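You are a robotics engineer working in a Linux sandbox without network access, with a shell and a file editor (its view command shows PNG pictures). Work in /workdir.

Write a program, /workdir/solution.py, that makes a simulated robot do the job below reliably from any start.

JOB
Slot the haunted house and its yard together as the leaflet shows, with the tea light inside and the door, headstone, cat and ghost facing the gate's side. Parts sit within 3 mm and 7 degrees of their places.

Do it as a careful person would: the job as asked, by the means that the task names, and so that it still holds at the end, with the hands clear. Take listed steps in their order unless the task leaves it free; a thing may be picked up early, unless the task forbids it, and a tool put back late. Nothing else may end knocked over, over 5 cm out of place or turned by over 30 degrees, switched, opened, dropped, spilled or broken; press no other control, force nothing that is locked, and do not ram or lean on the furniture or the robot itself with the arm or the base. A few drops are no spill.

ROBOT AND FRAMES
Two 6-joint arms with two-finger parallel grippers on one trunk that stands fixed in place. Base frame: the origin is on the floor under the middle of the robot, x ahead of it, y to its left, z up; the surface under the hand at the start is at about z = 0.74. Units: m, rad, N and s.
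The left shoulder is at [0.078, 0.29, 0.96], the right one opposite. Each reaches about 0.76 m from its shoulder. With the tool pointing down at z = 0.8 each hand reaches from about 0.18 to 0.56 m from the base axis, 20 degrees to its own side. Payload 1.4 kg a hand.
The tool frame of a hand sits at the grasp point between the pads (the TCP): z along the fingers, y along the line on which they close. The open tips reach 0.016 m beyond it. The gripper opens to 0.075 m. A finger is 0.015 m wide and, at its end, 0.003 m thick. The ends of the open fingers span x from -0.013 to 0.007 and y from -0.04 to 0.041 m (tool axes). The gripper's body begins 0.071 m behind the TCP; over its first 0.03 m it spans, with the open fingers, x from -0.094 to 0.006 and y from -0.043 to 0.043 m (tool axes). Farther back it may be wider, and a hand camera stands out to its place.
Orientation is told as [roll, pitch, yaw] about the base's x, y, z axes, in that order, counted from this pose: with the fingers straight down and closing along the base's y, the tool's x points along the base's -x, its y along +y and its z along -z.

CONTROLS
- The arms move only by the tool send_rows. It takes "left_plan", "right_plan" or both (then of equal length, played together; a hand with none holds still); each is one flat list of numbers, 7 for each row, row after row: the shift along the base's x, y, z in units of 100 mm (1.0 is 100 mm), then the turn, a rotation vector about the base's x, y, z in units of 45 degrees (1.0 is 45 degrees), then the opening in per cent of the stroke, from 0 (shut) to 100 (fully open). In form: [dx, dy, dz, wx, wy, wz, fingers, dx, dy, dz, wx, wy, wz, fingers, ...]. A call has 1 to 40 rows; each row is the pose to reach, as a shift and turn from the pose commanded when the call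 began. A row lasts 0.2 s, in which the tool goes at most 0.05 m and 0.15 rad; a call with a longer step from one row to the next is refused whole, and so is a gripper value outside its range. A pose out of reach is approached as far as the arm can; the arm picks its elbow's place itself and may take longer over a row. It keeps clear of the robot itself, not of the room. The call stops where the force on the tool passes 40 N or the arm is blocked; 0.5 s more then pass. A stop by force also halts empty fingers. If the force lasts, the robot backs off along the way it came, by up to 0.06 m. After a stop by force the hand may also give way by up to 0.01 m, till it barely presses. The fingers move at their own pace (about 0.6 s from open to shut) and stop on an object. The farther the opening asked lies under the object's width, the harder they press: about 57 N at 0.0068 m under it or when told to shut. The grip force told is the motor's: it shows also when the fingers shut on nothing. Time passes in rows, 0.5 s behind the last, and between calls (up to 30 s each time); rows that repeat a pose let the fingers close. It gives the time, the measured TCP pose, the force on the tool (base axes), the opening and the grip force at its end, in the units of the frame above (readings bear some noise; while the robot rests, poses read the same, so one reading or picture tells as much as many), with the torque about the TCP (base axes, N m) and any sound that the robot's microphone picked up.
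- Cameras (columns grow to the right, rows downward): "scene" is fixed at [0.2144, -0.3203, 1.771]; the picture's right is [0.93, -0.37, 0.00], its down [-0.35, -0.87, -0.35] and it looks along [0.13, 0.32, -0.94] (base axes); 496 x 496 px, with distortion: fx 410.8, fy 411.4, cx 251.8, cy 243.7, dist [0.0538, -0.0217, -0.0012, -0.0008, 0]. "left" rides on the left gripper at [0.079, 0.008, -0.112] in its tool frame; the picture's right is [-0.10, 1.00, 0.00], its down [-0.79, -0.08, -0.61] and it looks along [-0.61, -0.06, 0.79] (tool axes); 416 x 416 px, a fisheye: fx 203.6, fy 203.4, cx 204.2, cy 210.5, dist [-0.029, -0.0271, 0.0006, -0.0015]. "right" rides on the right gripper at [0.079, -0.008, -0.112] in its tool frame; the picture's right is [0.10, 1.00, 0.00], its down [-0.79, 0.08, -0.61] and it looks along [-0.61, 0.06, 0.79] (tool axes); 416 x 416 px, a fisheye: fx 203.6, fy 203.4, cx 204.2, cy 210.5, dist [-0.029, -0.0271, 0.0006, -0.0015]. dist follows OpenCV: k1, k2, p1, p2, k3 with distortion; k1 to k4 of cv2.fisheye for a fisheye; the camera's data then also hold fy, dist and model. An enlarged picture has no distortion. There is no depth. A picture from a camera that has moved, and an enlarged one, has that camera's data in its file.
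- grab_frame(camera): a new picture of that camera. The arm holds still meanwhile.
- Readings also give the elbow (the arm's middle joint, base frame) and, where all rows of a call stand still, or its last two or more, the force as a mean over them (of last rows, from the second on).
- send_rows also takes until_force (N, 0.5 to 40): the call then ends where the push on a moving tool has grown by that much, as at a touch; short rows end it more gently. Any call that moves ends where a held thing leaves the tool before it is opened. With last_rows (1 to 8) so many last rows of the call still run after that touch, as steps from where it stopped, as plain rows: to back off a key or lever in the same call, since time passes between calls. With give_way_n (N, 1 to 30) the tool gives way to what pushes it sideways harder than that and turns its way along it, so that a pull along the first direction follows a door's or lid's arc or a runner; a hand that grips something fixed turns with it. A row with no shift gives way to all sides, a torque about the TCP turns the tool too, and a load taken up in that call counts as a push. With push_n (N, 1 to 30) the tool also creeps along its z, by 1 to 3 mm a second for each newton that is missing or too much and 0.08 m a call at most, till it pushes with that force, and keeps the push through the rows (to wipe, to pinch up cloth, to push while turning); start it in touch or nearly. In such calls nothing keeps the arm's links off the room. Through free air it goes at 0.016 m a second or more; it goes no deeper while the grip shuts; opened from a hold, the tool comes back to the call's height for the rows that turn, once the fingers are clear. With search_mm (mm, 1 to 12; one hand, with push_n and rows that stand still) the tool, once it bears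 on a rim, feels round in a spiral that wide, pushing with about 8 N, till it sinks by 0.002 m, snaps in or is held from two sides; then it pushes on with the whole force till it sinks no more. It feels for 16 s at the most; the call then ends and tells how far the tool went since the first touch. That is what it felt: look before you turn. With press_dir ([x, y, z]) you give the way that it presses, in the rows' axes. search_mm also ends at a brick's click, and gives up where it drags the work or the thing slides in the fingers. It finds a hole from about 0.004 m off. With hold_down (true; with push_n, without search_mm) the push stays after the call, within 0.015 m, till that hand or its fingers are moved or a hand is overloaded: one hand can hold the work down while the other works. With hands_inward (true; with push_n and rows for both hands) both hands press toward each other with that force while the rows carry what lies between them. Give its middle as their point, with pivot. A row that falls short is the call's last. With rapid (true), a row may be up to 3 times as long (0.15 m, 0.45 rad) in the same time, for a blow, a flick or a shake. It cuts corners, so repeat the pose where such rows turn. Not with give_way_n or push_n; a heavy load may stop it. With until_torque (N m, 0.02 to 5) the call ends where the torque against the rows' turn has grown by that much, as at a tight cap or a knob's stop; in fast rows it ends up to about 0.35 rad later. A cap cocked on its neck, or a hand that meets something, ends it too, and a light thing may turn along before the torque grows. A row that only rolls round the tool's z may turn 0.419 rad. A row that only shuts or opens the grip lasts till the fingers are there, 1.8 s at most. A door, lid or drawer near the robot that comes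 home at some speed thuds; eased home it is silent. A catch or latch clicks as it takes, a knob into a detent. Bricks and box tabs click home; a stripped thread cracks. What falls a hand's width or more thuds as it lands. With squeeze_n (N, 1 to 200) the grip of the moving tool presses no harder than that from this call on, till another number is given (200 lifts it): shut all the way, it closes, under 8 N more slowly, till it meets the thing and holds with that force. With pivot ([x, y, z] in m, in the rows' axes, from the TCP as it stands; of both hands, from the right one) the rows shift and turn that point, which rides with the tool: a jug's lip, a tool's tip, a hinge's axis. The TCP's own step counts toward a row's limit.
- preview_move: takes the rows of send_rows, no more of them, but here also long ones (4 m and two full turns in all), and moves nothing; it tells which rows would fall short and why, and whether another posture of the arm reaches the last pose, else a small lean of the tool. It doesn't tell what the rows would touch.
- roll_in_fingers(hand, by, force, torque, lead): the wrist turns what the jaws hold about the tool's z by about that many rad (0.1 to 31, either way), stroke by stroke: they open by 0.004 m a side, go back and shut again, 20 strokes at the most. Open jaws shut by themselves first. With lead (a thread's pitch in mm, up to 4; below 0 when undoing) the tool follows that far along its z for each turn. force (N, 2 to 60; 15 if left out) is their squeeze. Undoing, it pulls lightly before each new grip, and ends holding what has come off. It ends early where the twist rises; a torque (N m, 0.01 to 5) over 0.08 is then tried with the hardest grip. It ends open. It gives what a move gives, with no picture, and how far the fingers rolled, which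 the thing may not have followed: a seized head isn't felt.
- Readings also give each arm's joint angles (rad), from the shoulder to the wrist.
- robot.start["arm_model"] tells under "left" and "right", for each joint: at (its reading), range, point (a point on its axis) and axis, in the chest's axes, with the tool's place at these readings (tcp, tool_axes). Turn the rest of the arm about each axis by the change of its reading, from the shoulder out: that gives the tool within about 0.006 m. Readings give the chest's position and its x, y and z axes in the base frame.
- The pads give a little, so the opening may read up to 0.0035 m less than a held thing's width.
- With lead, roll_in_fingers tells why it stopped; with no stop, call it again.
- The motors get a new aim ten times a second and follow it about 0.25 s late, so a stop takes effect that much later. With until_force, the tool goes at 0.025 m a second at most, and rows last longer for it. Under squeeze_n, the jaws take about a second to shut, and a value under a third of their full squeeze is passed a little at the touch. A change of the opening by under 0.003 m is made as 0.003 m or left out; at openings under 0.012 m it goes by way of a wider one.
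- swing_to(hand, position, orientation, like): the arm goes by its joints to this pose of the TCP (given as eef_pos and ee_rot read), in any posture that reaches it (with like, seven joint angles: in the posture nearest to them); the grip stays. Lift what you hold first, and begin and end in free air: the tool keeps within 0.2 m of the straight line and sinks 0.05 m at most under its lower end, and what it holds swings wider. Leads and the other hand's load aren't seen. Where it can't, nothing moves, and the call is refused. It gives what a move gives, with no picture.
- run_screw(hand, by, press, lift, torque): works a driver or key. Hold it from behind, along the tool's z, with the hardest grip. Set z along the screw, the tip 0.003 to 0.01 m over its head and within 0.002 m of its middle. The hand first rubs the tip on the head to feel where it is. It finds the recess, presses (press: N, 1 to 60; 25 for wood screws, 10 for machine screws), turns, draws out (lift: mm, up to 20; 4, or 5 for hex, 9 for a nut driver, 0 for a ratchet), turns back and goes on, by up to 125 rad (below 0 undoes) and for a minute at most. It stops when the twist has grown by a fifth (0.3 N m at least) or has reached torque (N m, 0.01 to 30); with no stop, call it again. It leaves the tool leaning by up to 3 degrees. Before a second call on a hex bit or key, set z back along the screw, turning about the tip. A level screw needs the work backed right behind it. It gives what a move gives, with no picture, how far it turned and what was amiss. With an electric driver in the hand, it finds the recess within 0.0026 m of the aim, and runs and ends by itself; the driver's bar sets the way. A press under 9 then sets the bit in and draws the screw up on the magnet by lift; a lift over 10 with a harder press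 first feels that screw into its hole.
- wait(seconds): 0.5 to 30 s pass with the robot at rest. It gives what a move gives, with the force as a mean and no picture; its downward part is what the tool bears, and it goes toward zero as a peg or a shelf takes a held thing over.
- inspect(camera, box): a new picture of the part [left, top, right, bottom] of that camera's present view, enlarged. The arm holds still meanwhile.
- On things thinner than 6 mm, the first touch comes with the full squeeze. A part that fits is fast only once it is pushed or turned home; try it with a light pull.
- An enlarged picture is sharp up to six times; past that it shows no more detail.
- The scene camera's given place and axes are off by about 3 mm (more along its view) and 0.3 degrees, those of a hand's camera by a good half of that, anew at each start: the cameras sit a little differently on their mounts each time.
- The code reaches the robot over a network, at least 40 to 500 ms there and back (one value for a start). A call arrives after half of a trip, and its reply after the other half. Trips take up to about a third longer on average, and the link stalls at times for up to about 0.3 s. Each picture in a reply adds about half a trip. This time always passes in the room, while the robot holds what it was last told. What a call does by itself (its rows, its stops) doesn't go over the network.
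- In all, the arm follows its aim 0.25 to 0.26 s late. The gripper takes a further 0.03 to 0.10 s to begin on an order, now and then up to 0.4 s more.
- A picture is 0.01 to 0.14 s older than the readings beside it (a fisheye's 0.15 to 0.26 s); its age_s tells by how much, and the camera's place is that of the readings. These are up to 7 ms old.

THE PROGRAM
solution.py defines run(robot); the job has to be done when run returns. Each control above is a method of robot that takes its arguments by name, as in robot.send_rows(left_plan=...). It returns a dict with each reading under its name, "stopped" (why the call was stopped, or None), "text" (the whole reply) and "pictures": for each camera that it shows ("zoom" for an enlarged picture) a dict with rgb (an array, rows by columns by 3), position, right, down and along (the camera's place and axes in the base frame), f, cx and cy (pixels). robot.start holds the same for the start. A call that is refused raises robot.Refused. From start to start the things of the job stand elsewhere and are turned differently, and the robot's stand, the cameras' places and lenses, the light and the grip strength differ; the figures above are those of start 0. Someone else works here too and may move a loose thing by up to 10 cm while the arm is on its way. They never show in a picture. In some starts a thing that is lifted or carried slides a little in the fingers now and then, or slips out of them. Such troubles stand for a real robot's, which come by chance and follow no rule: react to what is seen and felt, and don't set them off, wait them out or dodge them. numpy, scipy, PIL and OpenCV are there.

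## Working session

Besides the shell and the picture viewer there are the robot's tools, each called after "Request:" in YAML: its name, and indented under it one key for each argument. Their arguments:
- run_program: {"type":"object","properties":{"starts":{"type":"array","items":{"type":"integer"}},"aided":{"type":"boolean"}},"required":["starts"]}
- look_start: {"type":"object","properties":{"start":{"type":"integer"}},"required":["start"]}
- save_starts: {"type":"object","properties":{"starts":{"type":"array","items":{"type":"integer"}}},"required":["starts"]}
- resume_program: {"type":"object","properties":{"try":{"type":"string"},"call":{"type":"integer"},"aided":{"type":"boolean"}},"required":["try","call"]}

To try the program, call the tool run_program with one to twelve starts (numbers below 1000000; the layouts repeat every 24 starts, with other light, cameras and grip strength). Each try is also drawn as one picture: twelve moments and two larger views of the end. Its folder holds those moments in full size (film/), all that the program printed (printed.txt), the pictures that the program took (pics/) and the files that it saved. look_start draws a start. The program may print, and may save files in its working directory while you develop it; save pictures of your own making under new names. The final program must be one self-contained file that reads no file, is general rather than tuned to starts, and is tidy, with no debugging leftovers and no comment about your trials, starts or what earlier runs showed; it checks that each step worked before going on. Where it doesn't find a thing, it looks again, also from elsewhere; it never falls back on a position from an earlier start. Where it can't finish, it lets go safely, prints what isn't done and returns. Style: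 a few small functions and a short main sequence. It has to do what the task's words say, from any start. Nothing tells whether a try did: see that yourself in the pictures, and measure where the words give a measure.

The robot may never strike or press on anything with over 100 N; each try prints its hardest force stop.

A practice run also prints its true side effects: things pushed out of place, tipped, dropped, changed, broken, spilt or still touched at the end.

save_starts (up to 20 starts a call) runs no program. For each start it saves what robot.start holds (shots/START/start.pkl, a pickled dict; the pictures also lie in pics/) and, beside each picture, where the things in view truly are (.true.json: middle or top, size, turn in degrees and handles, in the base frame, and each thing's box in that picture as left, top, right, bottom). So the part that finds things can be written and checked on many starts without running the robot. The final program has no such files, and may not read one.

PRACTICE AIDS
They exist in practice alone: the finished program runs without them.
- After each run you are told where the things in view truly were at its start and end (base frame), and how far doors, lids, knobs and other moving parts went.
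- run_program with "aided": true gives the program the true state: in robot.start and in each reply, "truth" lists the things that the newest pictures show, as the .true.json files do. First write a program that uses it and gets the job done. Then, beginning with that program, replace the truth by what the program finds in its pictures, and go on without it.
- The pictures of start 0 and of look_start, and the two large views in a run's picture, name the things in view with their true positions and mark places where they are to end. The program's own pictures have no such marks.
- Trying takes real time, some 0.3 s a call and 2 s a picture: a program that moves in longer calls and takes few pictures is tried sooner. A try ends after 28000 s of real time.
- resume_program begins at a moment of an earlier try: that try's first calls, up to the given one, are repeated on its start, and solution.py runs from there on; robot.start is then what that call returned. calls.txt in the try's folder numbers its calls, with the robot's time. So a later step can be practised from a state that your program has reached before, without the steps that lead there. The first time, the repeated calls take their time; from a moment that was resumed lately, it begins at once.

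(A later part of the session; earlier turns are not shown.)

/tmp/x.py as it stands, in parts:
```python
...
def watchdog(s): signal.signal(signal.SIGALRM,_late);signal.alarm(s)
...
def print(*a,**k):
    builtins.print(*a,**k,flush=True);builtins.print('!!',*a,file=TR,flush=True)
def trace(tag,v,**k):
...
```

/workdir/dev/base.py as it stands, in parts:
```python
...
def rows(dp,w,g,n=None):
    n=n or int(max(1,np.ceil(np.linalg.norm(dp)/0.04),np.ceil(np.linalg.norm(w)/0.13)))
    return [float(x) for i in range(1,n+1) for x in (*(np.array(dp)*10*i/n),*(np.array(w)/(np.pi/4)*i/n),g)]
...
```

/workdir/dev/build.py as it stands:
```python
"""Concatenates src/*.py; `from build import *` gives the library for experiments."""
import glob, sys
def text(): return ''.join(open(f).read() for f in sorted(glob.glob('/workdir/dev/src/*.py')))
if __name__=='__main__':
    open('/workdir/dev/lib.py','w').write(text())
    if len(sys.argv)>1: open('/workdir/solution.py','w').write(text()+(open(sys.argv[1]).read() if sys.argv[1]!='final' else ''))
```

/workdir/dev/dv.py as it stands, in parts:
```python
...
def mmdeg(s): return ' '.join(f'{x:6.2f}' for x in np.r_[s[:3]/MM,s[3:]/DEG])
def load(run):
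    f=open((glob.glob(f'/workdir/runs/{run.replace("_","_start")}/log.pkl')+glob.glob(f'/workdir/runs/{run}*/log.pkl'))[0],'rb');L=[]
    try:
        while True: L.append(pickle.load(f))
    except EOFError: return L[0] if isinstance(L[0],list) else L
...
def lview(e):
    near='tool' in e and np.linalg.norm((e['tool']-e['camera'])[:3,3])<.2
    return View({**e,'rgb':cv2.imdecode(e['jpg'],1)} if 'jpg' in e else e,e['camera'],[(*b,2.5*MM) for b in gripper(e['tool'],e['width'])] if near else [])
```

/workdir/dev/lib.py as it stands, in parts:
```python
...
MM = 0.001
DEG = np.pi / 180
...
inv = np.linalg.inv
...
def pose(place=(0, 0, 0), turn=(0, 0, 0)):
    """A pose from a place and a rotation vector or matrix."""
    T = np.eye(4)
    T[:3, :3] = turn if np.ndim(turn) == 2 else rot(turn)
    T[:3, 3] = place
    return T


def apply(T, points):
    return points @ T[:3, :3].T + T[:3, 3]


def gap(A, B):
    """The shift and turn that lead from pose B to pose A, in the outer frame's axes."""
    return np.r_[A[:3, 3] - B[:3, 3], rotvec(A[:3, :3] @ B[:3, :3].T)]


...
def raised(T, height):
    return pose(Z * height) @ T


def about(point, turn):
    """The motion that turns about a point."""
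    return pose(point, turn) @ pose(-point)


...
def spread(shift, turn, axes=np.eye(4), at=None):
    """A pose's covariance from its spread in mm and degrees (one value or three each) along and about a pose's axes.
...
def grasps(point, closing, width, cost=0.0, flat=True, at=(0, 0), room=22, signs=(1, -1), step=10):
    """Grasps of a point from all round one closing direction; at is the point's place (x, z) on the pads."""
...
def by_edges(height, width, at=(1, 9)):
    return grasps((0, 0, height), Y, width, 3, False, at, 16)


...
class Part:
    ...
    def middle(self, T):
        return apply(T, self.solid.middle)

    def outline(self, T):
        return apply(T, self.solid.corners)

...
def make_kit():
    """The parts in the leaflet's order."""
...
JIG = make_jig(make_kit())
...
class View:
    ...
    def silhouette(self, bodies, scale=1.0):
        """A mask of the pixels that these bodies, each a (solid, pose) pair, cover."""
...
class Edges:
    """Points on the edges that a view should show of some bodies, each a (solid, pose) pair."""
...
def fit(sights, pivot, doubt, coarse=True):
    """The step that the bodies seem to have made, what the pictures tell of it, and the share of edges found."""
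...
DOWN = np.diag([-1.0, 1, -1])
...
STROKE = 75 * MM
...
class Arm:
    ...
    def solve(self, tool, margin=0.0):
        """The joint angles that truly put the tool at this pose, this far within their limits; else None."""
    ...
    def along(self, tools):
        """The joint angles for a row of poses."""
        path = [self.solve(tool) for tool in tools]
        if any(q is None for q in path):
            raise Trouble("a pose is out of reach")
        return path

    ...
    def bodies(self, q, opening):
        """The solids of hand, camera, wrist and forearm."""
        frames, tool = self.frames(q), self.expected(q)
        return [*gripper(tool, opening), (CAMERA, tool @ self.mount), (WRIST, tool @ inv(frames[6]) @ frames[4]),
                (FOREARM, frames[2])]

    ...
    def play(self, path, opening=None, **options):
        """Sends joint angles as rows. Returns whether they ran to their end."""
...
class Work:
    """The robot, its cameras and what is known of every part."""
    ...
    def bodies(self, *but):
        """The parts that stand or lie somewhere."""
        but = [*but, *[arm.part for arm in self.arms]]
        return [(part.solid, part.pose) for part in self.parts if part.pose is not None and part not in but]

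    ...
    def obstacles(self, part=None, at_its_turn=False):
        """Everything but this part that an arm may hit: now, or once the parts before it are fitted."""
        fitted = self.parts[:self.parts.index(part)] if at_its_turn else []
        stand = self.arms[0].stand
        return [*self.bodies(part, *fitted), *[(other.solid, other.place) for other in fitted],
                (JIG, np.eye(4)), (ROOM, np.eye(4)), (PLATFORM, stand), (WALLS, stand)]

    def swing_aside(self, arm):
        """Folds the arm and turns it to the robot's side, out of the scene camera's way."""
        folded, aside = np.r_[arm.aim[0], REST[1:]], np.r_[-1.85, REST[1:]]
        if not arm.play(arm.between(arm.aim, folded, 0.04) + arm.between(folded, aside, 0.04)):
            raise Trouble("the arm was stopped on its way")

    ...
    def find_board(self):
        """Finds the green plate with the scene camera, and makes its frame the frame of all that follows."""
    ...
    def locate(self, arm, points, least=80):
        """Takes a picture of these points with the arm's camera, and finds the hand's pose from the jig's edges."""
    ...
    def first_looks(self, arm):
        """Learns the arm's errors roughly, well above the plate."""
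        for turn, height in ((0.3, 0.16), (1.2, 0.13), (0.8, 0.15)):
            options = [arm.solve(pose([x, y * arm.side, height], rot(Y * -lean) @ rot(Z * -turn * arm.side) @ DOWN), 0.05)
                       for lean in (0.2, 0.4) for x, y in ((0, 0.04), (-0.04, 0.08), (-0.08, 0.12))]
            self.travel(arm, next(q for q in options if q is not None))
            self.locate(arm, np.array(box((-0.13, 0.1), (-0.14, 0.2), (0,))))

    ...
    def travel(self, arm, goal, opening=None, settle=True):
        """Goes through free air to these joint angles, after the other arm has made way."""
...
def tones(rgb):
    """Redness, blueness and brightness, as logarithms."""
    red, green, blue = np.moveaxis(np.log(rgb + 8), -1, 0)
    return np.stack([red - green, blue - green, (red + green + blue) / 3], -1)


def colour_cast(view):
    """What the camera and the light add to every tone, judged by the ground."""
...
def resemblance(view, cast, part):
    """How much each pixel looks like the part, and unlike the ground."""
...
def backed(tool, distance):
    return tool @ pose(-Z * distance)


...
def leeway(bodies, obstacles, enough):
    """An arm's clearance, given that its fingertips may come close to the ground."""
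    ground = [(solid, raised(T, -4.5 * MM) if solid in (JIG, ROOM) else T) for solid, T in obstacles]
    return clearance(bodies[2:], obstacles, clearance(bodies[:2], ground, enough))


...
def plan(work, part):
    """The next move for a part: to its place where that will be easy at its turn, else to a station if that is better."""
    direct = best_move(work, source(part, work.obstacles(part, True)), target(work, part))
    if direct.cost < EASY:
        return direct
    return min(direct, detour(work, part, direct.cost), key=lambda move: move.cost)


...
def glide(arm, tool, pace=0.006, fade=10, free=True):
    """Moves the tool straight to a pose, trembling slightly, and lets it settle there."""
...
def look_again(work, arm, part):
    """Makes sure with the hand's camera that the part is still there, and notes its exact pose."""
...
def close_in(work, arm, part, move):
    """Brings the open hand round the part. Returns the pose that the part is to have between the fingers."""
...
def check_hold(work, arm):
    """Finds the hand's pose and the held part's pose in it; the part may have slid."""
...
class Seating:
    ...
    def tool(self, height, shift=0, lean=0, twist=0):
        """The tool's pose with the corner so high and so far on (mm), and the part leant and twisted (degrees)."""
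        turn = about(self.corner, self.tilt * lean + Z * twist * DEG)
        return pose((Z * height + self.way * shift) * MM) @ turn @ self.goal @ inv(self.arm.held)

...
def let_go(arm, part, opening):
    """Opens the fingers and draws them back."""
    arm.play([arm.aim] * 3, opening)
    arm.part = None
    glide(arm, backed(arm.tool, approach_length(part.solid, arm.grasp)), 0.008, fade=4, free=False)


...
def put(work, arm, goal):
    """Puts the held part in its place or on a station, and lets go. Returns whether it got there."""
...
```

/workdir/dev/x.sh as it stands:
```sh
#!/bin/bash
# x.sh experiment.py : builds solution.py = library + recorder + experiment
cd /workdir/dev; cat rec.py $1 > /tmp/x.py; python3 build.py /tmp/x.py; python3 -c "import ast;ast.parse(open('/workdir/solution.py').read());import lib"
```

```bash
cd /workdir/runs; f(){ grep -A$3 "MOVE  part=$2" 020_start$1/trace.txt | cut -c6-112 | grep -v 'slid\|pre\|grip'; echo; }; f 12 ghost 30; f 6 ghost 16; f 1 headstone 16; f 9 'stone gable' 15; f 9 'door wall' 15
```

```text
c539 MOVE  part=ghost arm=left cost=2.1 z=0,-0.5,-0.9 at=0,0,38 w=4 to=-30,-106,4
c553 hold   -1.1   0.6  -0.5  -0.1   0.3  -0.0 #185 cam 1.00 1.7 found=0.76 width=0.003
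c555 hold   -1.1   0.6  -0.5  -0.0   0.3  -0.0 #186 cam 0.99 0.4 found=0.7 width=0.003
c555 hover  -1.4  -0.7  -0.4  -0.1   0.0  -0.2 way=0.7,0.7,0
c556 stage   4.8   6.1   9.0  -6.0   4.5   0.6 s=h9.0 l1.0 d2.5 o2.0
c557 stage   9.7  10.6   8.5  -5.4   3.7   0.9 s=h9.0 l1.0 d2.5 o3.0
c558 stage   8.1   9.8   9.8   1.3  -0.7   1.1 s=h8.5 d3.5
c559 stage   4.6   4.1   9.3   0.7  -0.6   0.2 s=h7.8 d4.0
c560 stage   4.9   3.6   9.2   0.7  -0.9   0.2 s=h7.3 d5.0
c561 stage   4.3   2.9   8.9   0.5  -1.2  -0.1 s=h7.2 d6.0
c562 stage   1.2   0.7  10.4   0.2  -0.5   0.0 s=h8.9 d0.5
c563 hold    0.0   0.0   0.0   0.0   0.0   0.0 #187 cam 0.98 1.9 found=0.9 width=0.003
c563 end     2.2  -1.3   9.5  -0.5  -0.4  -0.1
c564 stage  -1.3   2.5  11.5   0.2   0.3   0.0 s=h15.0
c566 hold    0.0  -0.0  -0.0   0.2   0.1  -0.0 #188 cam 0.98 0.7 found=0.88 width=0.003
c566 hover   1.3  -0.4   1.0  -0.0   0.0   0.0 way=0.7,0.7,0
c567 stage   0.6   2.8   8.9  -6.7   4.9   0.3 s=h9.0 l1.0 d2.5 o2.0
c568 stage   9.1  10.3   8.3  -5.8   3.8   0.9 s=h8.9 l1.0 d2.5 o3.0
c569 stage   8.1   9.0   9.0   1.3  -1.0   1.2 s=h8.3 d3.5
c570 stage   4.8   4.8   8.5   1.0  -0.9   0.3 s=h7.0 d4.0
c571 stage   4.2   3.5   8.1   0.5  -1.0  -0.1 s=h6.5 d5.0
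c572 stage   3.5   2.9   7.9   0.5  -0.9  -0.3 s=h6.1 d6.0
c573 stage   2.8   2.5   8.8   0.1  -0.6   0.1 s=h7.9 d0.5
c574 hold   -0.0  -0.2   0.1   0.3  -0.0   0.1 #189 cam 0.98 0.9 found=0.93 width=0.003
c574 end     2.3   1.9   9.2  -0.0  -0.6  -0.2
c575 stage   0.4   2.5  11.0   0.3   0.1   0.2 s=h15.0

c632 MOVE  part=ghost arm=left cost=3.9 z=0,-0.5,-0.9 at=0,0,38 w=4 to=-30,-106,4
c642 hold   -1.8   0.5  -0.2  -0.1  -0.5  -0.1 #203 cam 0.99 0.4 found=0.77 width=0.003
c644 hold   -1.8   0.5  -0.2  -0.0  -0.5  -0.1 #204 cam 0.99 0.7 found=0.7 width=0.003
c644 hover   0.4  -0.9   0.3  -0.2  -0.2   0.0 way=0.7,0.7,0
c645 stage   2.0   3.8   9.1  -6.5   4.7   0.4 s=h9.0 l1.0 d2.5 o2.0
c646 stage  12.1  12.8   8.7  -5.6   3.4   1.0 s=h9.1 l1.0 d2.5 o3.0
c647 stage   9.2  10.0  10.0   1.4  -1.0   1.1 s=h8.7 d3.5
c648 stage   3.7   4.1   9.2   0.8  -0.7   0.2 s=h8.0 d4.0
c649 stage   3.1   2.5   9.0   0.8  -0.9  -0.4 s=h7.2 d5.0
c650 stage   4.8   3.4   8.6   0.7  -0.6  -0.2 s=h7.0 d6.0
c651 stage   3.1   0.4   9.7   0.0  -0.6   0.1 s=h8.6 d0.5
c652 hold   -0.6   0.3  -0.1   0.3   0.1   0.1 #205 cam 0.95 0.6 found=0.87 width=0.003
c652 end     3.5   1.6   9.2   0.6  -0.5  -0.2
c653 stage   1.4   1.7   9.8   0.4  -0.0   0.0 s=h15.0
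c655 hold   -1.8   0.5  -0.2  -0.1  -0.5  -0.1 #206 cam 1.00 0.5 found=0.77 width=0.003
c655 hover   2.3  -0.4   2.5  -0.7  -0.4   0.4 way=0.7,0.7,0
TCHDOG

c336 MOVE  part=ghost arm=left cost=4.4 z=0,-0.3,-0.9 at=0,0,46 w=4 to=-30,-106,4
c350 hold   -2.9   0.4  -0.4  -0.0  -0.8  -0.0 #87 cam 0.98 1.2 found=0.85 width=0.003
c352 hold   -3.0   0.4  -0.4   0.0  -0.8  -0.0 #88 cam 1.00 0.5 found=0.84 width=0.003
c352 hover   0.1  -1.3   0.2  -0.3   0.0  -0.0 way=0.7,0.7,0
c353 stage   3.2   1.8   9.0  -6.7   4.4   0.0 s=h9.0 l1.0 d2.5 o2.0
c354 stage   3.9   2.2   9.0  -6.7   4.2  -0.2 s=h9.0 l1.0 d2.5 o3.0
c355 stage   4.3   4.4  10.6   0.6  -0.7  -0.0 s=h9.0 d3.5
c356 stage   3.8   3.6  10.2   0.7  -0.9  -0.3 s=h8.6 d4.0
c357 stage   3.4   3.7   9.9   0.9  -0.9  -0.3 s=h8.2 d5.0
c358 stage   3.8   1.4  10.0   0.3  -1.0  -0.5 s=h7.9 d6.0
c359 stage   3.6   0.8  10.7   0.0  -0.7  -0.3 s=h10.0 d0.5
c360 hold   -2.0   0.4  -0.0   0.0  -0.8   0.0 #89 cam 0.97 0.9 found=0.77 width=0.003
c360 end     4.4   2.0   9.8   0.0  -0.7  -0.2
c361 stage  -0.3   4.0  10.8   0.7   0.1  -0.3 s=h15.0

c366 MOVE  part=headstone arm=right cost=0.34 z=0,0,-1 at=0,0,36 w=4 to=-32,102,4
c375 hold   -0.3   1.2  -0.4  -0.0  -0.3   0.2 #104 cam 0.94 0.3 found=0.8 width=0.003
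c377 hold   -0.2   1.1  -0.4   0.0  -0.4   0.2 #105 cam 0.94 0.8 found=0.82 width=0.003
c377 hover  -1.4  -0.2  -1.1  -0.1  -0.0   0.3 way=0.7,-0.7,0
c378 stage   2.8  -2.8   7.4   6.4   4.5   0.1 s=h9.0 l1.0 d2.5 o2.0
c379 stage   2.9  -3.5   7.2   6.6   4.4  -0.3 s=h7.4 l1.0 d2.5 o3.0
c380 stage   5.2  -5.0   8.6  -1.2  -0.8  -0.4 s=h7.2 d3.5
c381 stage   5.1  -3.4   8.2  -0.8  -1.0   0.0 s=h6.6 d4.0
c382 stage   4.0  -2.3   7.9  -0.4  -0.8  -0.1 s=h6.2 d5.0
c383 stage   4.6  -1.6   7.8  -0.2  -1.1  -0.1 s=h5.9 d6.0
c384 stage   4.4  -1.1   8.6  -0.3  -0.9   0.0 s=h7.8 d0.5
c385 hold    0.0   1.2  -0.3  -0.2  -0.1   0.2 #106 cam 0.89 1.3 found=0.59 width=0.003
c385 end     5.2  -2.4   8.4  -0.7  -0.7  -0.0
c386 stage   1.9  -1.7  12.7  -0.1  -0.2   0.1 s=h15.0

c52 MOVE  part=stone gable arm=left cost=1.6 z=0,-0.5,-0.9 at=0,0,85 w=4 to=68,10,4
c65 hold   -0.7  -2.1  -0.1   0.2  -0.4  -0.1 #16 cam 0.93 3.8 found=0.85 width=0.0031
c67 hold   -0.9  -2.1  -0.3   0.2  -0.3  -0.1 #17 cam 0.95 0.5 found=0.83 width=0.0031
c67 hover  -2.8   0.9  -4.7   0.6   0.6   0.1 way=0.7,0.7,0
c68 stage  12.3  11.9   8.3  -1.9   2.7   0.6 s=h9.0 l1.0 d2.5 o2.0
c69 stage  20.7  17.7   7.8  -1.1   1.3   0.4 s=h8.3 l1.0 d2.5 o3.0
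c70 stage   5.6   6.1   9.3   1.0  -1.0   0.3 s=h7.8 d3.5
c71 stage   4.3   3.2   8.6   0.4  -0.8  -0.3 s=h7.3 d4.0
c72 stage   6.1   1.5   7.5  -0.2  -1.3  -0.7 s=h6.6 d5.0
c73 stage   7.9  -0.3   7.3  -0.2  -1.6  -0.6 s=h5.5 d6.0
c74 stage   5.6  -0.7   8.3  -0.4  -0.9  -0.1 s=h7.3 d0.5
c75 hold   -0.8  -2.0  -0.7   0.1   0.0  -0.1 #18 cam 0.93 0.1 found=0.81 width=0.0031
c75 end     5.7  -0.4   8.8  -0.1  -0.9  -0.1
c76 stage   1.5   0.0  11.3   0.1  -0.1  -0.2 s=h15.0

c86 MOVE  part=door wall arm=left cost=0.97 z=0,-0.2,-1 at=0,0,85 w=4 to=8,10,4
c95 hold   -0.5  -2.2  -0.3   0.2  -0.5  -0.2 #23 cam 0.97 1.2 found=0.89 width=0.0031
c97 hold   -0.4  -2.1  -0.3   0.2  -0.4  -0.2 #24 cam 0.95 1.0 found=0.89 width=0.0031
c97 hover   0.2  -0.1   0.2  -0.0  -0.0   0.2 way=0.7,0.7,0
c98 stage   5.8   6.8   7.8  -2.6   4.0   0.0 s=h9.0 l1.0 d2.5 o2.0
c99 stage  12.3  14.0   7.3  -1.6   2.9  -0.5 s=h7.8 l1.0 d2.5 o3.0
c100 stage   6.9  10.4   9.9   1.7  -1.2   0.5 s=h7.3 d3.5
c101 stage   3.8   3.8   8.7   0.6  -0.6  -0.2 s=h7.9 d4.0
c102 stage   9.4  -6.0   7.5  -1.1  -1.6  -1.1 s=h6.7 d5.0
c103 stage   5.5  -3.2   7.3  -0.6  -1.1  -0.6 s=h5.5 d6.0
c104 stage   4.3  -3.5   7.7  -0.9  -1.0  -0.2 s=h7.3 d0.5
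c105 hold   -0.4  -2.1  -0.3   0.1  -0.5  -0.2 #25 cam 0.99 1.0 found=0.93 width=0.0031
c105 end     3.6  -4.2   7.9  -0.9  -1.0  -0.3
c106 stage  -0.6  -1.9  12.7  -0.1  -0.1  -0.4 s=h15.0
```

```bash
cd /workdir/runs; grep -A5 'MOVE  part=door' 020_start12/trace.txt | grep -E 'MOVE|pre|grip' | cut -c6-120; cd ../dev; python3 - <<'E'
from dv import *
L=load('020_12')
for i,e in enumerate(L):
    if e['tag']=='pre' and e['part'] in('door wall','stone gable') and i<75: print(i,e['part'],mmdeg(gap(e['T'],np.eye(4))),'|',mmdeg(gap(e['tool'],pose(turn=DOWN))))
E
python3 m.py 020_12:33r 34 57r 58r
```

```text
c124 MOVE  part=door wall arm=left cost=3.7 z=0.5,0,-0.9 at=-4,0,84 w=71 to=8,10,4
c129 pre    -0.3  -0.1   0.3   0.1   7.4   0.0 #47 cam 0.74 2.2 found=0.7
c131 pre    -0.0  -0.1   0.1   0.0  -0.2  -0.0 #48 cam 0.81 1.4 found=0.74
c133 pre    -0.1  -0.0   0.2  -0.1   0.2  -0.2 #49 cam 0.91 2.3 found=0.72
c135 grip   -2.0   0.2  -0.7   0.1   0.2   0.3 width=0.4
c142 MOVE  part=door wall arm=left cost=3.8 z=0.6,0,-0.8 at=-6,0,83 w=71 to=8,10,4
c144 pre     3.5   0.2   0.6  -0.1   0.1  -0.1 #54 cam 0.90 0.4 found=0.69
c146 pre    -0.0  -0.2   0.1  -0.1   0.1  -0.2 #55 cam 0.88 1.6 found=0.65
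c148 grip   -0.1   1.5   0.2   0.1   0.2   0.1 width=0
c158 MOVE  part=door wall arm=left cost=4.1 z=0.6,0,-0.8 at=-6,0,83 w=71 to=8,10,4
c160 pre    -0.5  -0.5   0.1   0.1   0.2  -2.3 #63 cam 0.80 1.5 found=0.62
c162 pre    -0.0  -0.1  -0.4  -0.0   0.1   0.8 #64 cam 0.77 0.3 found=0.63
c164 grip    1.3  -1.3   3.0   0.1  -0.3  -0.0 width=0
c172 MOVE  part=door wall arm=left cost=4.2 z=0.8,0,-0.6 at=-7,0,82 w=71 to=8,10,4
c174 pre    -1.3  -0.7  -1.0   0.2   0.0   3.8 #70 cam 0.69 0.5 found=0.57
c176 pre    -0.1   0.7  -0.7   0.3  -0.0  -2.1 #71 cam 0.58 1.2 found=0.47
c178 grip   -1.6   0.4   0.2   0.1  -0.1   0.1 width=0
c188 MOVE  part=door wall arm=left cost=4.2 z=0.6,0,-0.8 at=-6,0,83 w=71 to=8,10,4
c190 pre     2.2   0.8   1.0  -0.0   0.3  -3.4 #79 cam 0.66 1.7 found=0.51
c192 pre    -0.8  -0.1  -0.1  -0.4   0.2   1.1 #80 cam 0.67 1.9 found=0.55
c194 grip   -0.5   1.3   0.9  -0.2   0.3   0.2 width=0
c202 MOVE  part=door wall arm=left cost=4.2 z=0.8,0,-0.6 at=-7,0,82 w=71 to=8,10,4
c204 pre     0.8  -0.6  -0.9   0.3  -0.1   4.9 #86 cam 0.73 1.1 found=0.53
c206 pre    -2.0   1.7  -0.9   0.2   0.0  -6.2 #87 cam 0.68 0.6 found=0.43
c208 grip    2.0   0.3   1.9  -0.2  -0.1   0.1 width=0.7
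31 stone gable 174.78 129.90   0.39   0.09   4.84  -0.05 | 140.91 129.53 113.15   0.22 -39.85  -0.20
32 stone gable 174.72 129.84   0.48   0.12   4.57   0.09 | 163.48 129.35 100.41   0.29 -35.06   0.05
35 stone gable 175.81 130.49   0.16   0.01   4.74   1.36 | 154.61 129.33 104.11   0.63 -45.80   0.89
36 stone gable 175.72 130.56   0.05  -0.00   4.88   0.94 | 158.69 130.69  95.01   0.63 -45.01   1.07
47 door wall 174.74 267.86   0.32   0.06   7.43   0.04 | 146.46 266.66 128.53  -0.61 -30.22   0.22
48 door wall 174.72 267.80   0.38   0.07   7.27  -0.00 | 163.22 265.56 132.67  -0.08 -22.83  -0.18
49 door wall 174.58 267.77   0.59   0.00   7.46  -0.18 | 172.41 269.65 100.36  -0.16 -22.37  -0.20
54 door wall 181.16 268.01   1.24   0.20   7.56  -1.87 | 157.73 267.64 114.81  -0.28 -32.36  -1.60
55 door wall 181.14 267.86   1.32   0.09   7.67  -2.12 | 172.03 269.58 100.41  -0.61 -32.27  -1.78
63 door wall 184.78 267.79   1.46  -0.14   7.98   0.01 | 170.16 267.79 119.91   0.27 -32.20   2.34
64 door wall 184.74 267.68   1.10  -0.24   8.11   0.84 | 179.32 267.54 103.19  -0.17 -32.08  -0.17
70 door wall 188.52 267.78   0.19   0.12   8.11   0.21 | 176.03 269.11 108.45  -1.46 -42.26  -3.64
71 door wall 188.42 268.50  -0.48   0.57   8.10  -1.89 | 178.11 268.67  98.78   0.08 -41.99   0.33
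```

```bash
cd /workdir/dev; cat > e1.py <<'E'
def snap(work,arm,part,tag):
    v=work.locate(arm,part.outline(part.pose))
    r=work.robot.wait(seconds=.5)
    trace(tag,v,part=part.name,T=part.pose,width=arm.width/MM+np.zeros(1),F=np.array(r['left_force'])*1.,d=np.r_[arm.tool[:3,3],0,0,0])
def _run(robot):
    work=Work(robot);arm=work.arms[0]
    for a in work.arms: work.swing_aside(a)
    work.find_board();work.first_looks(arm)
    far=-arm.stand[0,3];yy=-arm.stand[1,3];var=int(abs(robot.start['left_eef_pos'][2])*1e4)%2
    print('far',round(far,2),round(yy,2),'var',var)
    # A: by edges
    part=work.parts[2];h=(73,70)[var]
    part.grasps=[g for g in by_edges(h,71,(2,11)) if abs(g.tool[0,2])>.6]
    try:
        move=plan(work,part);start=close_in(work,arm,part,move);arm.grasp=move.grasp
        snap(work,arm,part,'open');arm.play([arm.aim]*10,0.,squeeze_n=10);snap(work,arm,part,'shut')
        arm.play([arm.aim]*3,0.,squeeze_n=200);snap(work,arm,part,'hard')
        glide(arm,raised(arm.tool,.015),.003,fade=0);snap(work,arm,part,'lift')
        glide(arm,raised(arm.tool,-.015),.003,fade=0);let_go(arm,part,STROKE)
    except Trouble as t: print(t)
    # B: leaning pinch
    part=work.parts[1];beta=(17 if far<.46 else 24)*DEG
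    try:
        best=None
        for g in grasps((0,0,99),X,4,at=(0,8),room=40):
            T=about(part.slot[:3,3]+Z*4*MM,Y*-6*DEG)@part.slot;T=about(apply(T,Z*.1),Y*(6*DEG-beta))@T
            if g.tool[2,2]>-.5: continue
            qs=[arm.solve(U,.03) for U in(T@g.tool,backed(pose(X*.02)@T@g.tool,.03),raised(T@g.tool,.025))]
            if all(q is not None for q in qs):
                c=min(map(slack,qs))-g.cost*.05
                if leeway(arm.bodies(qs[0],g.opening),work.obstacles(part),.01)>.004 and(best is None or c>best[0]): best=c,g,T
        c,g,T=best;print('slack',round(c,2),g.tool[:3,2]);arm.grasp=g
        work.travel(arm,arm.along([backed(pose(X*.012)@T@g.tool,.035)])[0],g.opening)
        look_again(work,arm,part)
        centred=pose((part.pose@g.tool)[:3,3]-X*.008,(T@g.tool)[:3,:3])
        glide(arm,backed(centred,.025),fade=0);glide(arm,centred,fade=0);snap(work,arm,part,'in')
        glide(arm,T@g.tool,.003,free=False);snap(work,arm,part,'open')
        arm.play([arm.aim]*10,0.,squeeze_n=(200,8)[var]);snap(work,arm,part,'shut')
        top=arm.tool
        for k in(1,2,3):
            glide(arm,top@pose(-Z*.008*k),.003,fade=0);snap(work,arm,part,'lift')
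        arm.play([arm.aim]*3,0.,squeeze_n=200)
        arm.held=arm.gripped=inv(g.tool);arm.part=part;part.slot=None
        glide(arm,raised(arm.tool,.01));check_hold(work,arm)
        put(work,arm,part.place)
    except Trouble as t: print(t)
watchdog(400)
E
./x.sh e1.py
```

```text
(no output)
```

Request:
run_program:
  starts: [12,2,5]

```text
start 12: the program ran to its end; ended at 110 s after 56 calls; force stops 0; side effects: hh back is still touched; picture: runs/021_start12/film.png
truly, at the start (base frame, m): door wall middle [0.618, 0.253, 0.802], turned -90.0 degrees; stone gable wall middle [0.618, 0.115, 0.802], turned -90.0 degrees; window wall middle [0.55, 0.253, 0.777], turned -90.0 degrees; window wall middle [0.492, 0.253, 0.777], turned -90.0 degrees; gabled roof middle [0.469, -0.395, 0.78], turned 92.0 degrees; square tower middle [0.357, -0.268, 0.804], turned 167.0 degrees; tower spire middle [0.47, -0.22, 0.779], turned -90.0 degrees; battery tea light middle [0.46, -0.295, 0.767], turned -59.0 degrees; tree trunk middle [0.602, 0.005, 0.798], turned -90.0 degrees; tree top middle [0.6, -0.08, 0.8], turned -90.0 degrees; picket fence middle [0.43, 0.253, 0.768], turned -90.0 degrees; picket fence middle [0.382, 0.253, 0.768], turned -90.0 degrees; yard gate middle [0.335, 0.253, 0.775], turned -90.0 degrees; round headstone middle [0.35, 0.163, 0.77], turned -90.0 degrees; grave cross middle [0.41, 0.163, 0.773], turned -90.0 degrees; little ghost middle [0.53, 0.163, 0.773], turned -90.0 degrees
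truly, at the end (base frame, m): door wall middle [0.622, 0.253, 0.802], turned -90.0 degrees; stone gable wall middle [0.601, 0.12, 0.82], turned -90.0 degrees; window wall middle [0.55, 0.253, 0.777], turned -90.0 degrees; window wall middle [0.492, 0.253, 0.777], turned -90.0 degrees; gabled roof middle [0.469, -0.395, 0.78], turned 92.0 degrees; square tower middle [0.357, -0.268, 0.804], turned 167.0 degrees; tower spire middle [0.47, -0.22, 0.779], turned -90.0 degrees; battery tea light middle [0.46, -0.295, 0.767], turned -59.0 degrees; tree trunk middle [0.607, 0.005, 0.798], turned -90.0 degrees; tree top middle [0.6, -0.08, 0.8], turned -90.0 degrees; picket fence middle [0.43, 0.253, 0.768], turned -90.0 degrees; picket fence middle [0.382, 0.253, 0.768], turned -90.0 degrees; yard gate middle [0.335, 0.253, 0.775], turned -90.0 degrees; round headstone middle [0.35, 0.163, 0.77], turned -90.0 degrees; grave cross middle [0.41, 0.163, 0.773], turned -90.0 degrees; little ghost middle [0.53, 0.163, 0.773], turned -90.0 degrees
far 0.44 -0.01 var 1
slack 0.16 [ 0.    -0.342 -0.94 ]
a pose is out of reach
real 47s cpu 5s

start 2: the program ran to its end; ended at 119 s after 56 calls; force stops 0; side effects: hh back is still touched; picture: runs/021_start2/film.png
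truly, at the start (base frame, m): door wall middle [0.668, 0.303, 0.802], turned -90.0 degrees; stone gable wall middle [0.668, 0.165, 0.802], turned -90.0 degrees; window wall middle [0.6, 0.303, 0.777], turned -90.0 degrees; window wall middle [0.542, 0.303, 0.777], turned -90.0 degrees; gabled roof middle [0.558, -0.339, 0.78], turned -88.0 degrees; square tower middle [0.724, -0.062, 0.796], turned 117.0 degrees; tower spire middle [0.543, -0.191, 0.779], turned -95.0 degrees; battery tea light middle [0.52, -0.25, 0.767], turned -90.0 degrees; tree trunk middle [0.652, 0.055, 0.798], turned -90.0 degrees; tree top middle [0.65, -0.03, 0.8], turned -90.0 degrees; picket fence middle [0.48, 0.303, 0.768], turned -90.0 degrees; picket fence middle [0.432, 0.303, 0.768], turned -90.0 degrees; yard gate middle [0.385, 0.303, 0.775], turned -90.0 degrees; round headstone middle [0.4, 0.213, 0.77], turned -90.0 degrees; grave cross middle [0.46, 0.213, 0.773], turned -90.0 degrees; little ghost middle [0.58, 0.213, 0.773], turned -90.0 degrees
truly, at the end (base frame, m): door wall middle [0.672, 0.303, 0.802], turned -90.0 degrees; stone gable wall middle [0.65, 0.168, 0.817], turned -90.0 degrees; window wall middle [0.6, 0.303, 0.777], turned -90.0 degrees; window wall middle [0.542, 0.303, 0.777], turned -90.0 degrees; gabled roof middle [0.558, -0.339, 0.78], turned -88.0 degrees; square tower middle [0.724, -0.062, 0.796], turned 117.0 degrees; tower spire middle [0.543, -0.191, 0.779], turned -95.0 degrees; battery tea light middle [0.52, -0.25, 0.767], turned -90.0 degrees; tree trunk middle [0.657, 0.055, 0.798], turned -90.0 degrees; tree top middle [0.65, -0.03, 0.8], turned -90.0 degrees; picket fence middle [0.48, 0.303, 0.768], turned -90.0 degrees;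 picket fence middle [0.432, 0.303, 0.768], turned -90.0 degrees; yard gate middle [0.385, 0.303, 0.775], turned -90.0 degrees; round headstone middle [0.4, 0.213, 0.77], turned -90.0 degrees; grave cross middle [0.46, 0.213, 0.773], turned -90.0 degrees; little ghost middle [0.58, 0.213, 0.773], turned -90.0 degrees
far 0.49 0.03 var 1
The left arm was stopped: stopped in row 2 (left hand): the held thing left the tool; the commanded pose is now the measured one
slack 0.07 [ 0.    -0.5   -0.866]
a pose is out of reach
real 50s cpu 5s

start 5: the program ran to its end; ended at 119 s after 61 calls; force stops 0; side effects: hh back is still touched; picture: runs/021_start5/film.png
truly, at the start (base frame, m): door wall middle [0.618, 0.253, 0.802], turned -90.0 degrees; stone gable wall middle [0.618, 0.115, 0.802], turned -90.0 degrees; window wall middle [0.55, 0.253, 0.777], turned -90.0 degrees; window wall middle [0.492, 0.253, 0.777], turned -90.0 degrees; gabled roof middle [0.646, -0.252, 0.784], turned -101.0 degrees; square tower middle [0.716, 0.019, 0.758], turned 13.0 degrees; tower spire middle [0.486, -0.226, 0.779], turned -54.0 degrees; battery tea light middle [0.47, -0.3, 0.767], turned -90.0 degrees; tree trunk middle [0.603, 0.005, 0.798], turned -90.0 degrees; tree top middle [0.6, -0.08, 0.8], turned -90.0 degrees; picket fence middle [0.43, 0.253, 0.768], turned -90.0 degrees; picket fence middle [0.382, 0.253, 0.768], turned -90.0 degrees; yard gate middle [0.335, 0.253, 0.775], turned -90.0 degrees; round headstone middle [0.35, 0.163, 0.77], turned -90.0 degrees; grave cross middle [0.41, 0.163, 0.773], turned -90.0 degrees; little ghost middle [0.53, 0.163, 0.773], turned -90.0 degrees
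truly, at the end (base frame, m): door wall middle [0.622, 0.251, 0.802], turned -90.0 degrees; stone gable wall middle [0.491, -0.012, 0.816], turned -91.0 degrees; window wall middle [0.55, 0.253, 0.777], turned -90.0 degrees; window wall middle [0.492, 0.253, 0.777], turned -90.0 degrees; gabled roof middle [0.646, -0.252, 0.784], turned -101.0 degrees; square tower middle [0.716, 0.019, 0.758], turned 13.0 degrees; tower spire middle [0.486, -0.226, 0.779], turned -54.0 degrees; battery tea light middle [0.47, -0.3, 0.767], turned -90.0 degrees; tree trunk middle [0.604, 0.005, 0.798], turned -90.0 degrees; tree top middle [0.6, -0.08, 0.8], turned -90.0 degrees; picket fence middle [0.43, 0.253, 0.768], turned -90.0 degrees; picket fence middle [0.382, 0.253, 0.768], turned -90.0 degrees; yard gate middle [0.335, 0.253, 0.775], turned -90.0 degrees; round headstone middle [0.35, 0.163, 0.77], turned -90.0 degrees; grave cross middle [0.41, 0.163, 0.773], turned -90.0 degrees; little ghost middle [0.53, 0.163, 0.773], turned -90.0 degrees
far 0.44 -0.01 var 1
slack 0.18 [ 0.    -0.342 -0.94 ]
a pose is out of reach
real 54s cpu 5s
```

```bash
cd /workdir/runs; for s in 12 2 5; do cut -c6-135 021_start$s/trace.txt | sed 's/   0.0   0.0   0.0//;s/part=//'; echo; done
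```

```text
r 0.44 -0.01 var 1
c15 pre     0.0  -0.1   0.2   0.1   2.9   0.0 #0 cam 0.95 2.9 found=0.87
c17 pre    -0.0   0.1   0.0  -0.0  -0.3   0.0 #1 cam 1.00 1.2 found=0.78
c20 open  172.4 267.3  76.8 #2 cam 1.00 0.5 door wall width=75 F=0.2,0.1,0.4
c23 shut  172.3 267.3  77.1 #3 cam 1.00 0.4 door wall width=71 F=-0.6,0.7,1.3
c26 hard  172.3 267.2  77.2 #4 cam 1.00 0.1 door wall width=70 F=-0.2,-0.2,-0.2
c29 lift  172.1 267.6  85.2 #5 cam 1.00 0.5 door wall width=70 F=-1.9,0.7,-1.3
ack 0.16 [ 0.    -0.342 -0.94 ]
c34 pre    -0.2  -0.1   0.1   0.0   3.2  -0.1 #6 cam 0.89 1.8 found=0.85
c38 in    171.7 136.0 104.7 #7 cam 0.85 1.8 stone gable width=44 F=0.8,0.3,-0.7
c41 open  160.0 133.7  99.9 #8 cam 0.86 1.8 stone gable width=44 F=3,-1,0
c44 shut  157.1 133.9  99.7 #9 cam 0.80 0.5 stone gable width=5 F=0.2,0.4,-0.1
c47 lift  152.0 134.3  99.0 #10 cam 0.85 1.0 stone gable width=4 F=4,0,0
c50 lift  150.8 135.2  99.8 #11 cam 0.83 0.6 stone gable width=4 F=2,-1,-1
c53 lift  150.3 137.9 102.1 #12 cam 0.83 0.4 stone gable width=4 F=6,-2,-2
c56 hold    4.3   1.2   1.2  -0.3   1.6  -0.4 #13 cam 0.87 0.6 found=0.92 width=0.003
pose is out of reach
al 47s cpu 5s

r 0.49 0.03 var 1
c15 pre     0.5   0.3  -0.2   0.0   4.2  -0.0 #0 cam 1.00 0.8 found=0.85
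c17 pre    -0.4  -0.3   0.3   0.0  -1.3   0.1 #1 cam 0.98 1.4 found=0.77
c20 open  173.8 268.0  80.0 #2 cam 0.93 0.8 door wall width=75 F=2,0,-1
c23 shut  173.7 268.0  80.1 #3 cam 1.00 0.4 door wall width=71 F=0.6,-0.1,-0.2
e left arm was stopped: stopped in row 2 (left hand): the held thing left the tool; the commanded pose is now the measured one
c26 hard  172.7 267.9  79.7 #4 cam 1.00 0.5 door wall width=0 F=0.7,0.3,0.6
c29 lift  171.6 267.6  85.8 #5 cam 0.95 0.5 door wall width=0 F=1.9,-0.7,-0.2
ack 0.07 [ 0.    -0.5   -0.866]
c34 pre     0.1  -0.1   0.1   0.0   3.7   0.1 #6 cam 0.86 1.7 found=0.76
c38 in    175.4 134.5 110.0 #7 cam 0.91 0.9 stone gable width=44 F=0.9,-0.7,-0.2
c41 open  161.7 132.4 108.3 #8 cam 0.81 1.3 stone gable width=44 F=-1,-0.3,0.4
c44 shut  157.9 131.9 107.8 #9 cam 0.90 0.7 stone gable width=7 F=-1.5,1.2,1.9
c47 lift  145.9 132.4 106.3 #10 cam 0.75 1.4 stone gable width=4 F=4,0,3
c50 lift  143.0 132.3 106.3 #11 cam 0.72 0.6 stone gable width=4 F=0.3,-1.2,-0.9
c53 lift  140.6 133.7 106.7 #12 cam 0.73 0.7 stone gable width=4 F=2,-2,-2
c56 slid?   4.3   0.0   0.3  -0.0   0.6  -0.3 found=0.77
c56 hold    1.4   0.0  -0.5  -0.1   0.6  -0.4 #13 cam 0.90 1.3 found=0.77 width=0.003
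pose is out of reach
al 50s cpu 5s

r 0.44 -0.01 var 1
c15 pre     0.0  -0.1   0.3   0.1   3.0   0.0 #0 cam 1.00 3.5 found=0.86
c17 pre    -0.1   0.0   0.1  -0.0  -0.4   0.0 #1 cam 1.00 0.4 found=0.74
c20 open  172.3 267.7  79.6 #2 cam 1.00 0.7 door wall width=75 F=-0.1,0,-0.5
c23 shut  172.3 267.7  79.8 #3 cam 1.00 0.3 door wall width=70 F=-1.4,-0.1,-0.3
c26 hard  172.4 267.7  79.8 #4 cam 1.00 0.1 door wall width=70 F=-0.4,0.9,-0.7
c29 lift  171.8 267.3  88.1 #5 cam 0.98 1.0 door wall width=70 F=0,-0,-2
ack 0.18 [ 0.    -0.342 -0.94 ]
c34 pre    -0.1   0.1   0.1  -0.0   3.3  -0.1 #6 cam 0.90 2.6 found=0.86
c38 in    171.8 132.5 110.4 #7 cam 0.85 1.4 stone gable width=44 F=2,-0,0
c41 open  164.3 132.9 105.1 #8 cam 0.77 0.6 stone gable width=44 F=3,-1,0
c44 shut  159.8 132.7 104.6 #9 cam 0.84 0.3 stone gable width=6 F=2,-0,1
c47 lift  151.4 133.2 103.1 #10 cam 0.81 0.7 stone gable width=4 F=-1.6,0.5,-0.6
c50 lift  150.4 134.1 104.0 #11 cam 0.80 1.0 stone gable width=4 F=-3,-0,-3
c53 lift  150.7 138.1 112.8 #12 cam 0.71 2.1 stone gable width=4 F=3,-1,-0
c56 hold    3.2  -0.5   0.8   0.1   1.1  -0.1 #13 cam 0.89 0.7 found=0.94 width=0.0029
c58 hold    3.1  -0.3   0.7   0.0   1.1  -0.2 #14 cam 0.94 2.8 found=0.92 width=0.0029
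c60 hold    3.2   0.1   0.8  -0.1   1.2  -0.4 #15 cam 0.96 0.8 found=0.92 width=0.0029
c60 hover  -1.2  -1.1  -2.0   0.0   0.4   0.2 way=-0.7,-0.7,0
c61 stage -16.8  -4.3   6.3   3.6  -2.7  -1.1 s=h9.0 l1.0 d2.5 o2.0
pose is out of reach
al 54s cpu 5s
```

```bash
cd /workdir/dev; cat > t4.py <<'E'
from dv import *
class Wk(Work):
    def __init__(s): s.parts=make_kit();s.arms=[]
w=Wk();K={p.name:p for p in w.parts};rows=[]
for r in ['020_0','020_1','020_6','020_9','020_12','019_0','019_8']:
    L=load(r);seen=set()
    for i,e in enumerate(L):
        if e['tag'] in('wide','overview'): ov=lview(e);cast=None
        if e['tag']!='spot' or e['T'] is None or K[e['part']].rack: continue
        key=(e['part'],tuple(np.round(e['camera'][:3,3]*50)),tuple(np.round(e['at']/15)))
        if key in seen: continue
        seen.add(key)
        if cast is None: cast=colour_cast(ov)
        p=K[e['part']];v=lview(e);T=e['T']
        for q in w.parts: q.pose=e['poses'].get(q.name)
        ed=Edges(v,[(p.solid,T)],[*v.screens,*[(*b,.0005) for b in w.bodies(p)],(JIG,np.eye(4),-.0005)])
        f=fit([ed],p.middle(T),spread(.3,.3),False)[2]
        mask=v.silhouette([(p.solid,T)]);cov=v.silhouette([b[:2] for b in v.screens]+w.bodies(p))
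        m=(cv2.erode(mask,np.ones((5,5)))>0)&(cov==0)
        if m.sum()<10: continue
        sh=(tones(v.rgb)-cast)[m];like=resemblance(v,cast,p)
        if f>.45: rows.append((p.name,r,i,'H' if v.screens else 'S',f,(like*mask*(1-cov)).sum()/mask.sum(),np.median(sh,0),p.middle(T)/MM,np.degrees(np.arccos(min(T[2,2],1)))))
for x in sorted(rows,key=lambda x:(x[0],x[1],x[2])): print(f'{x[0][:6]:6} {x[1]}:{x[2]} {x[3]} f{x[4]:.2f} s{x[5]:.2f}',' '.join(f'{t:.2f}' for t in x[6]),f'@{x[7][0]:.0f},{x[7][1]:.0f} t{x[8]:.0f}')
E
timeout 500 python3 t4.py | awk '{print}' | column -c 200 | head -70
```

```text
bash: column: command not found
```

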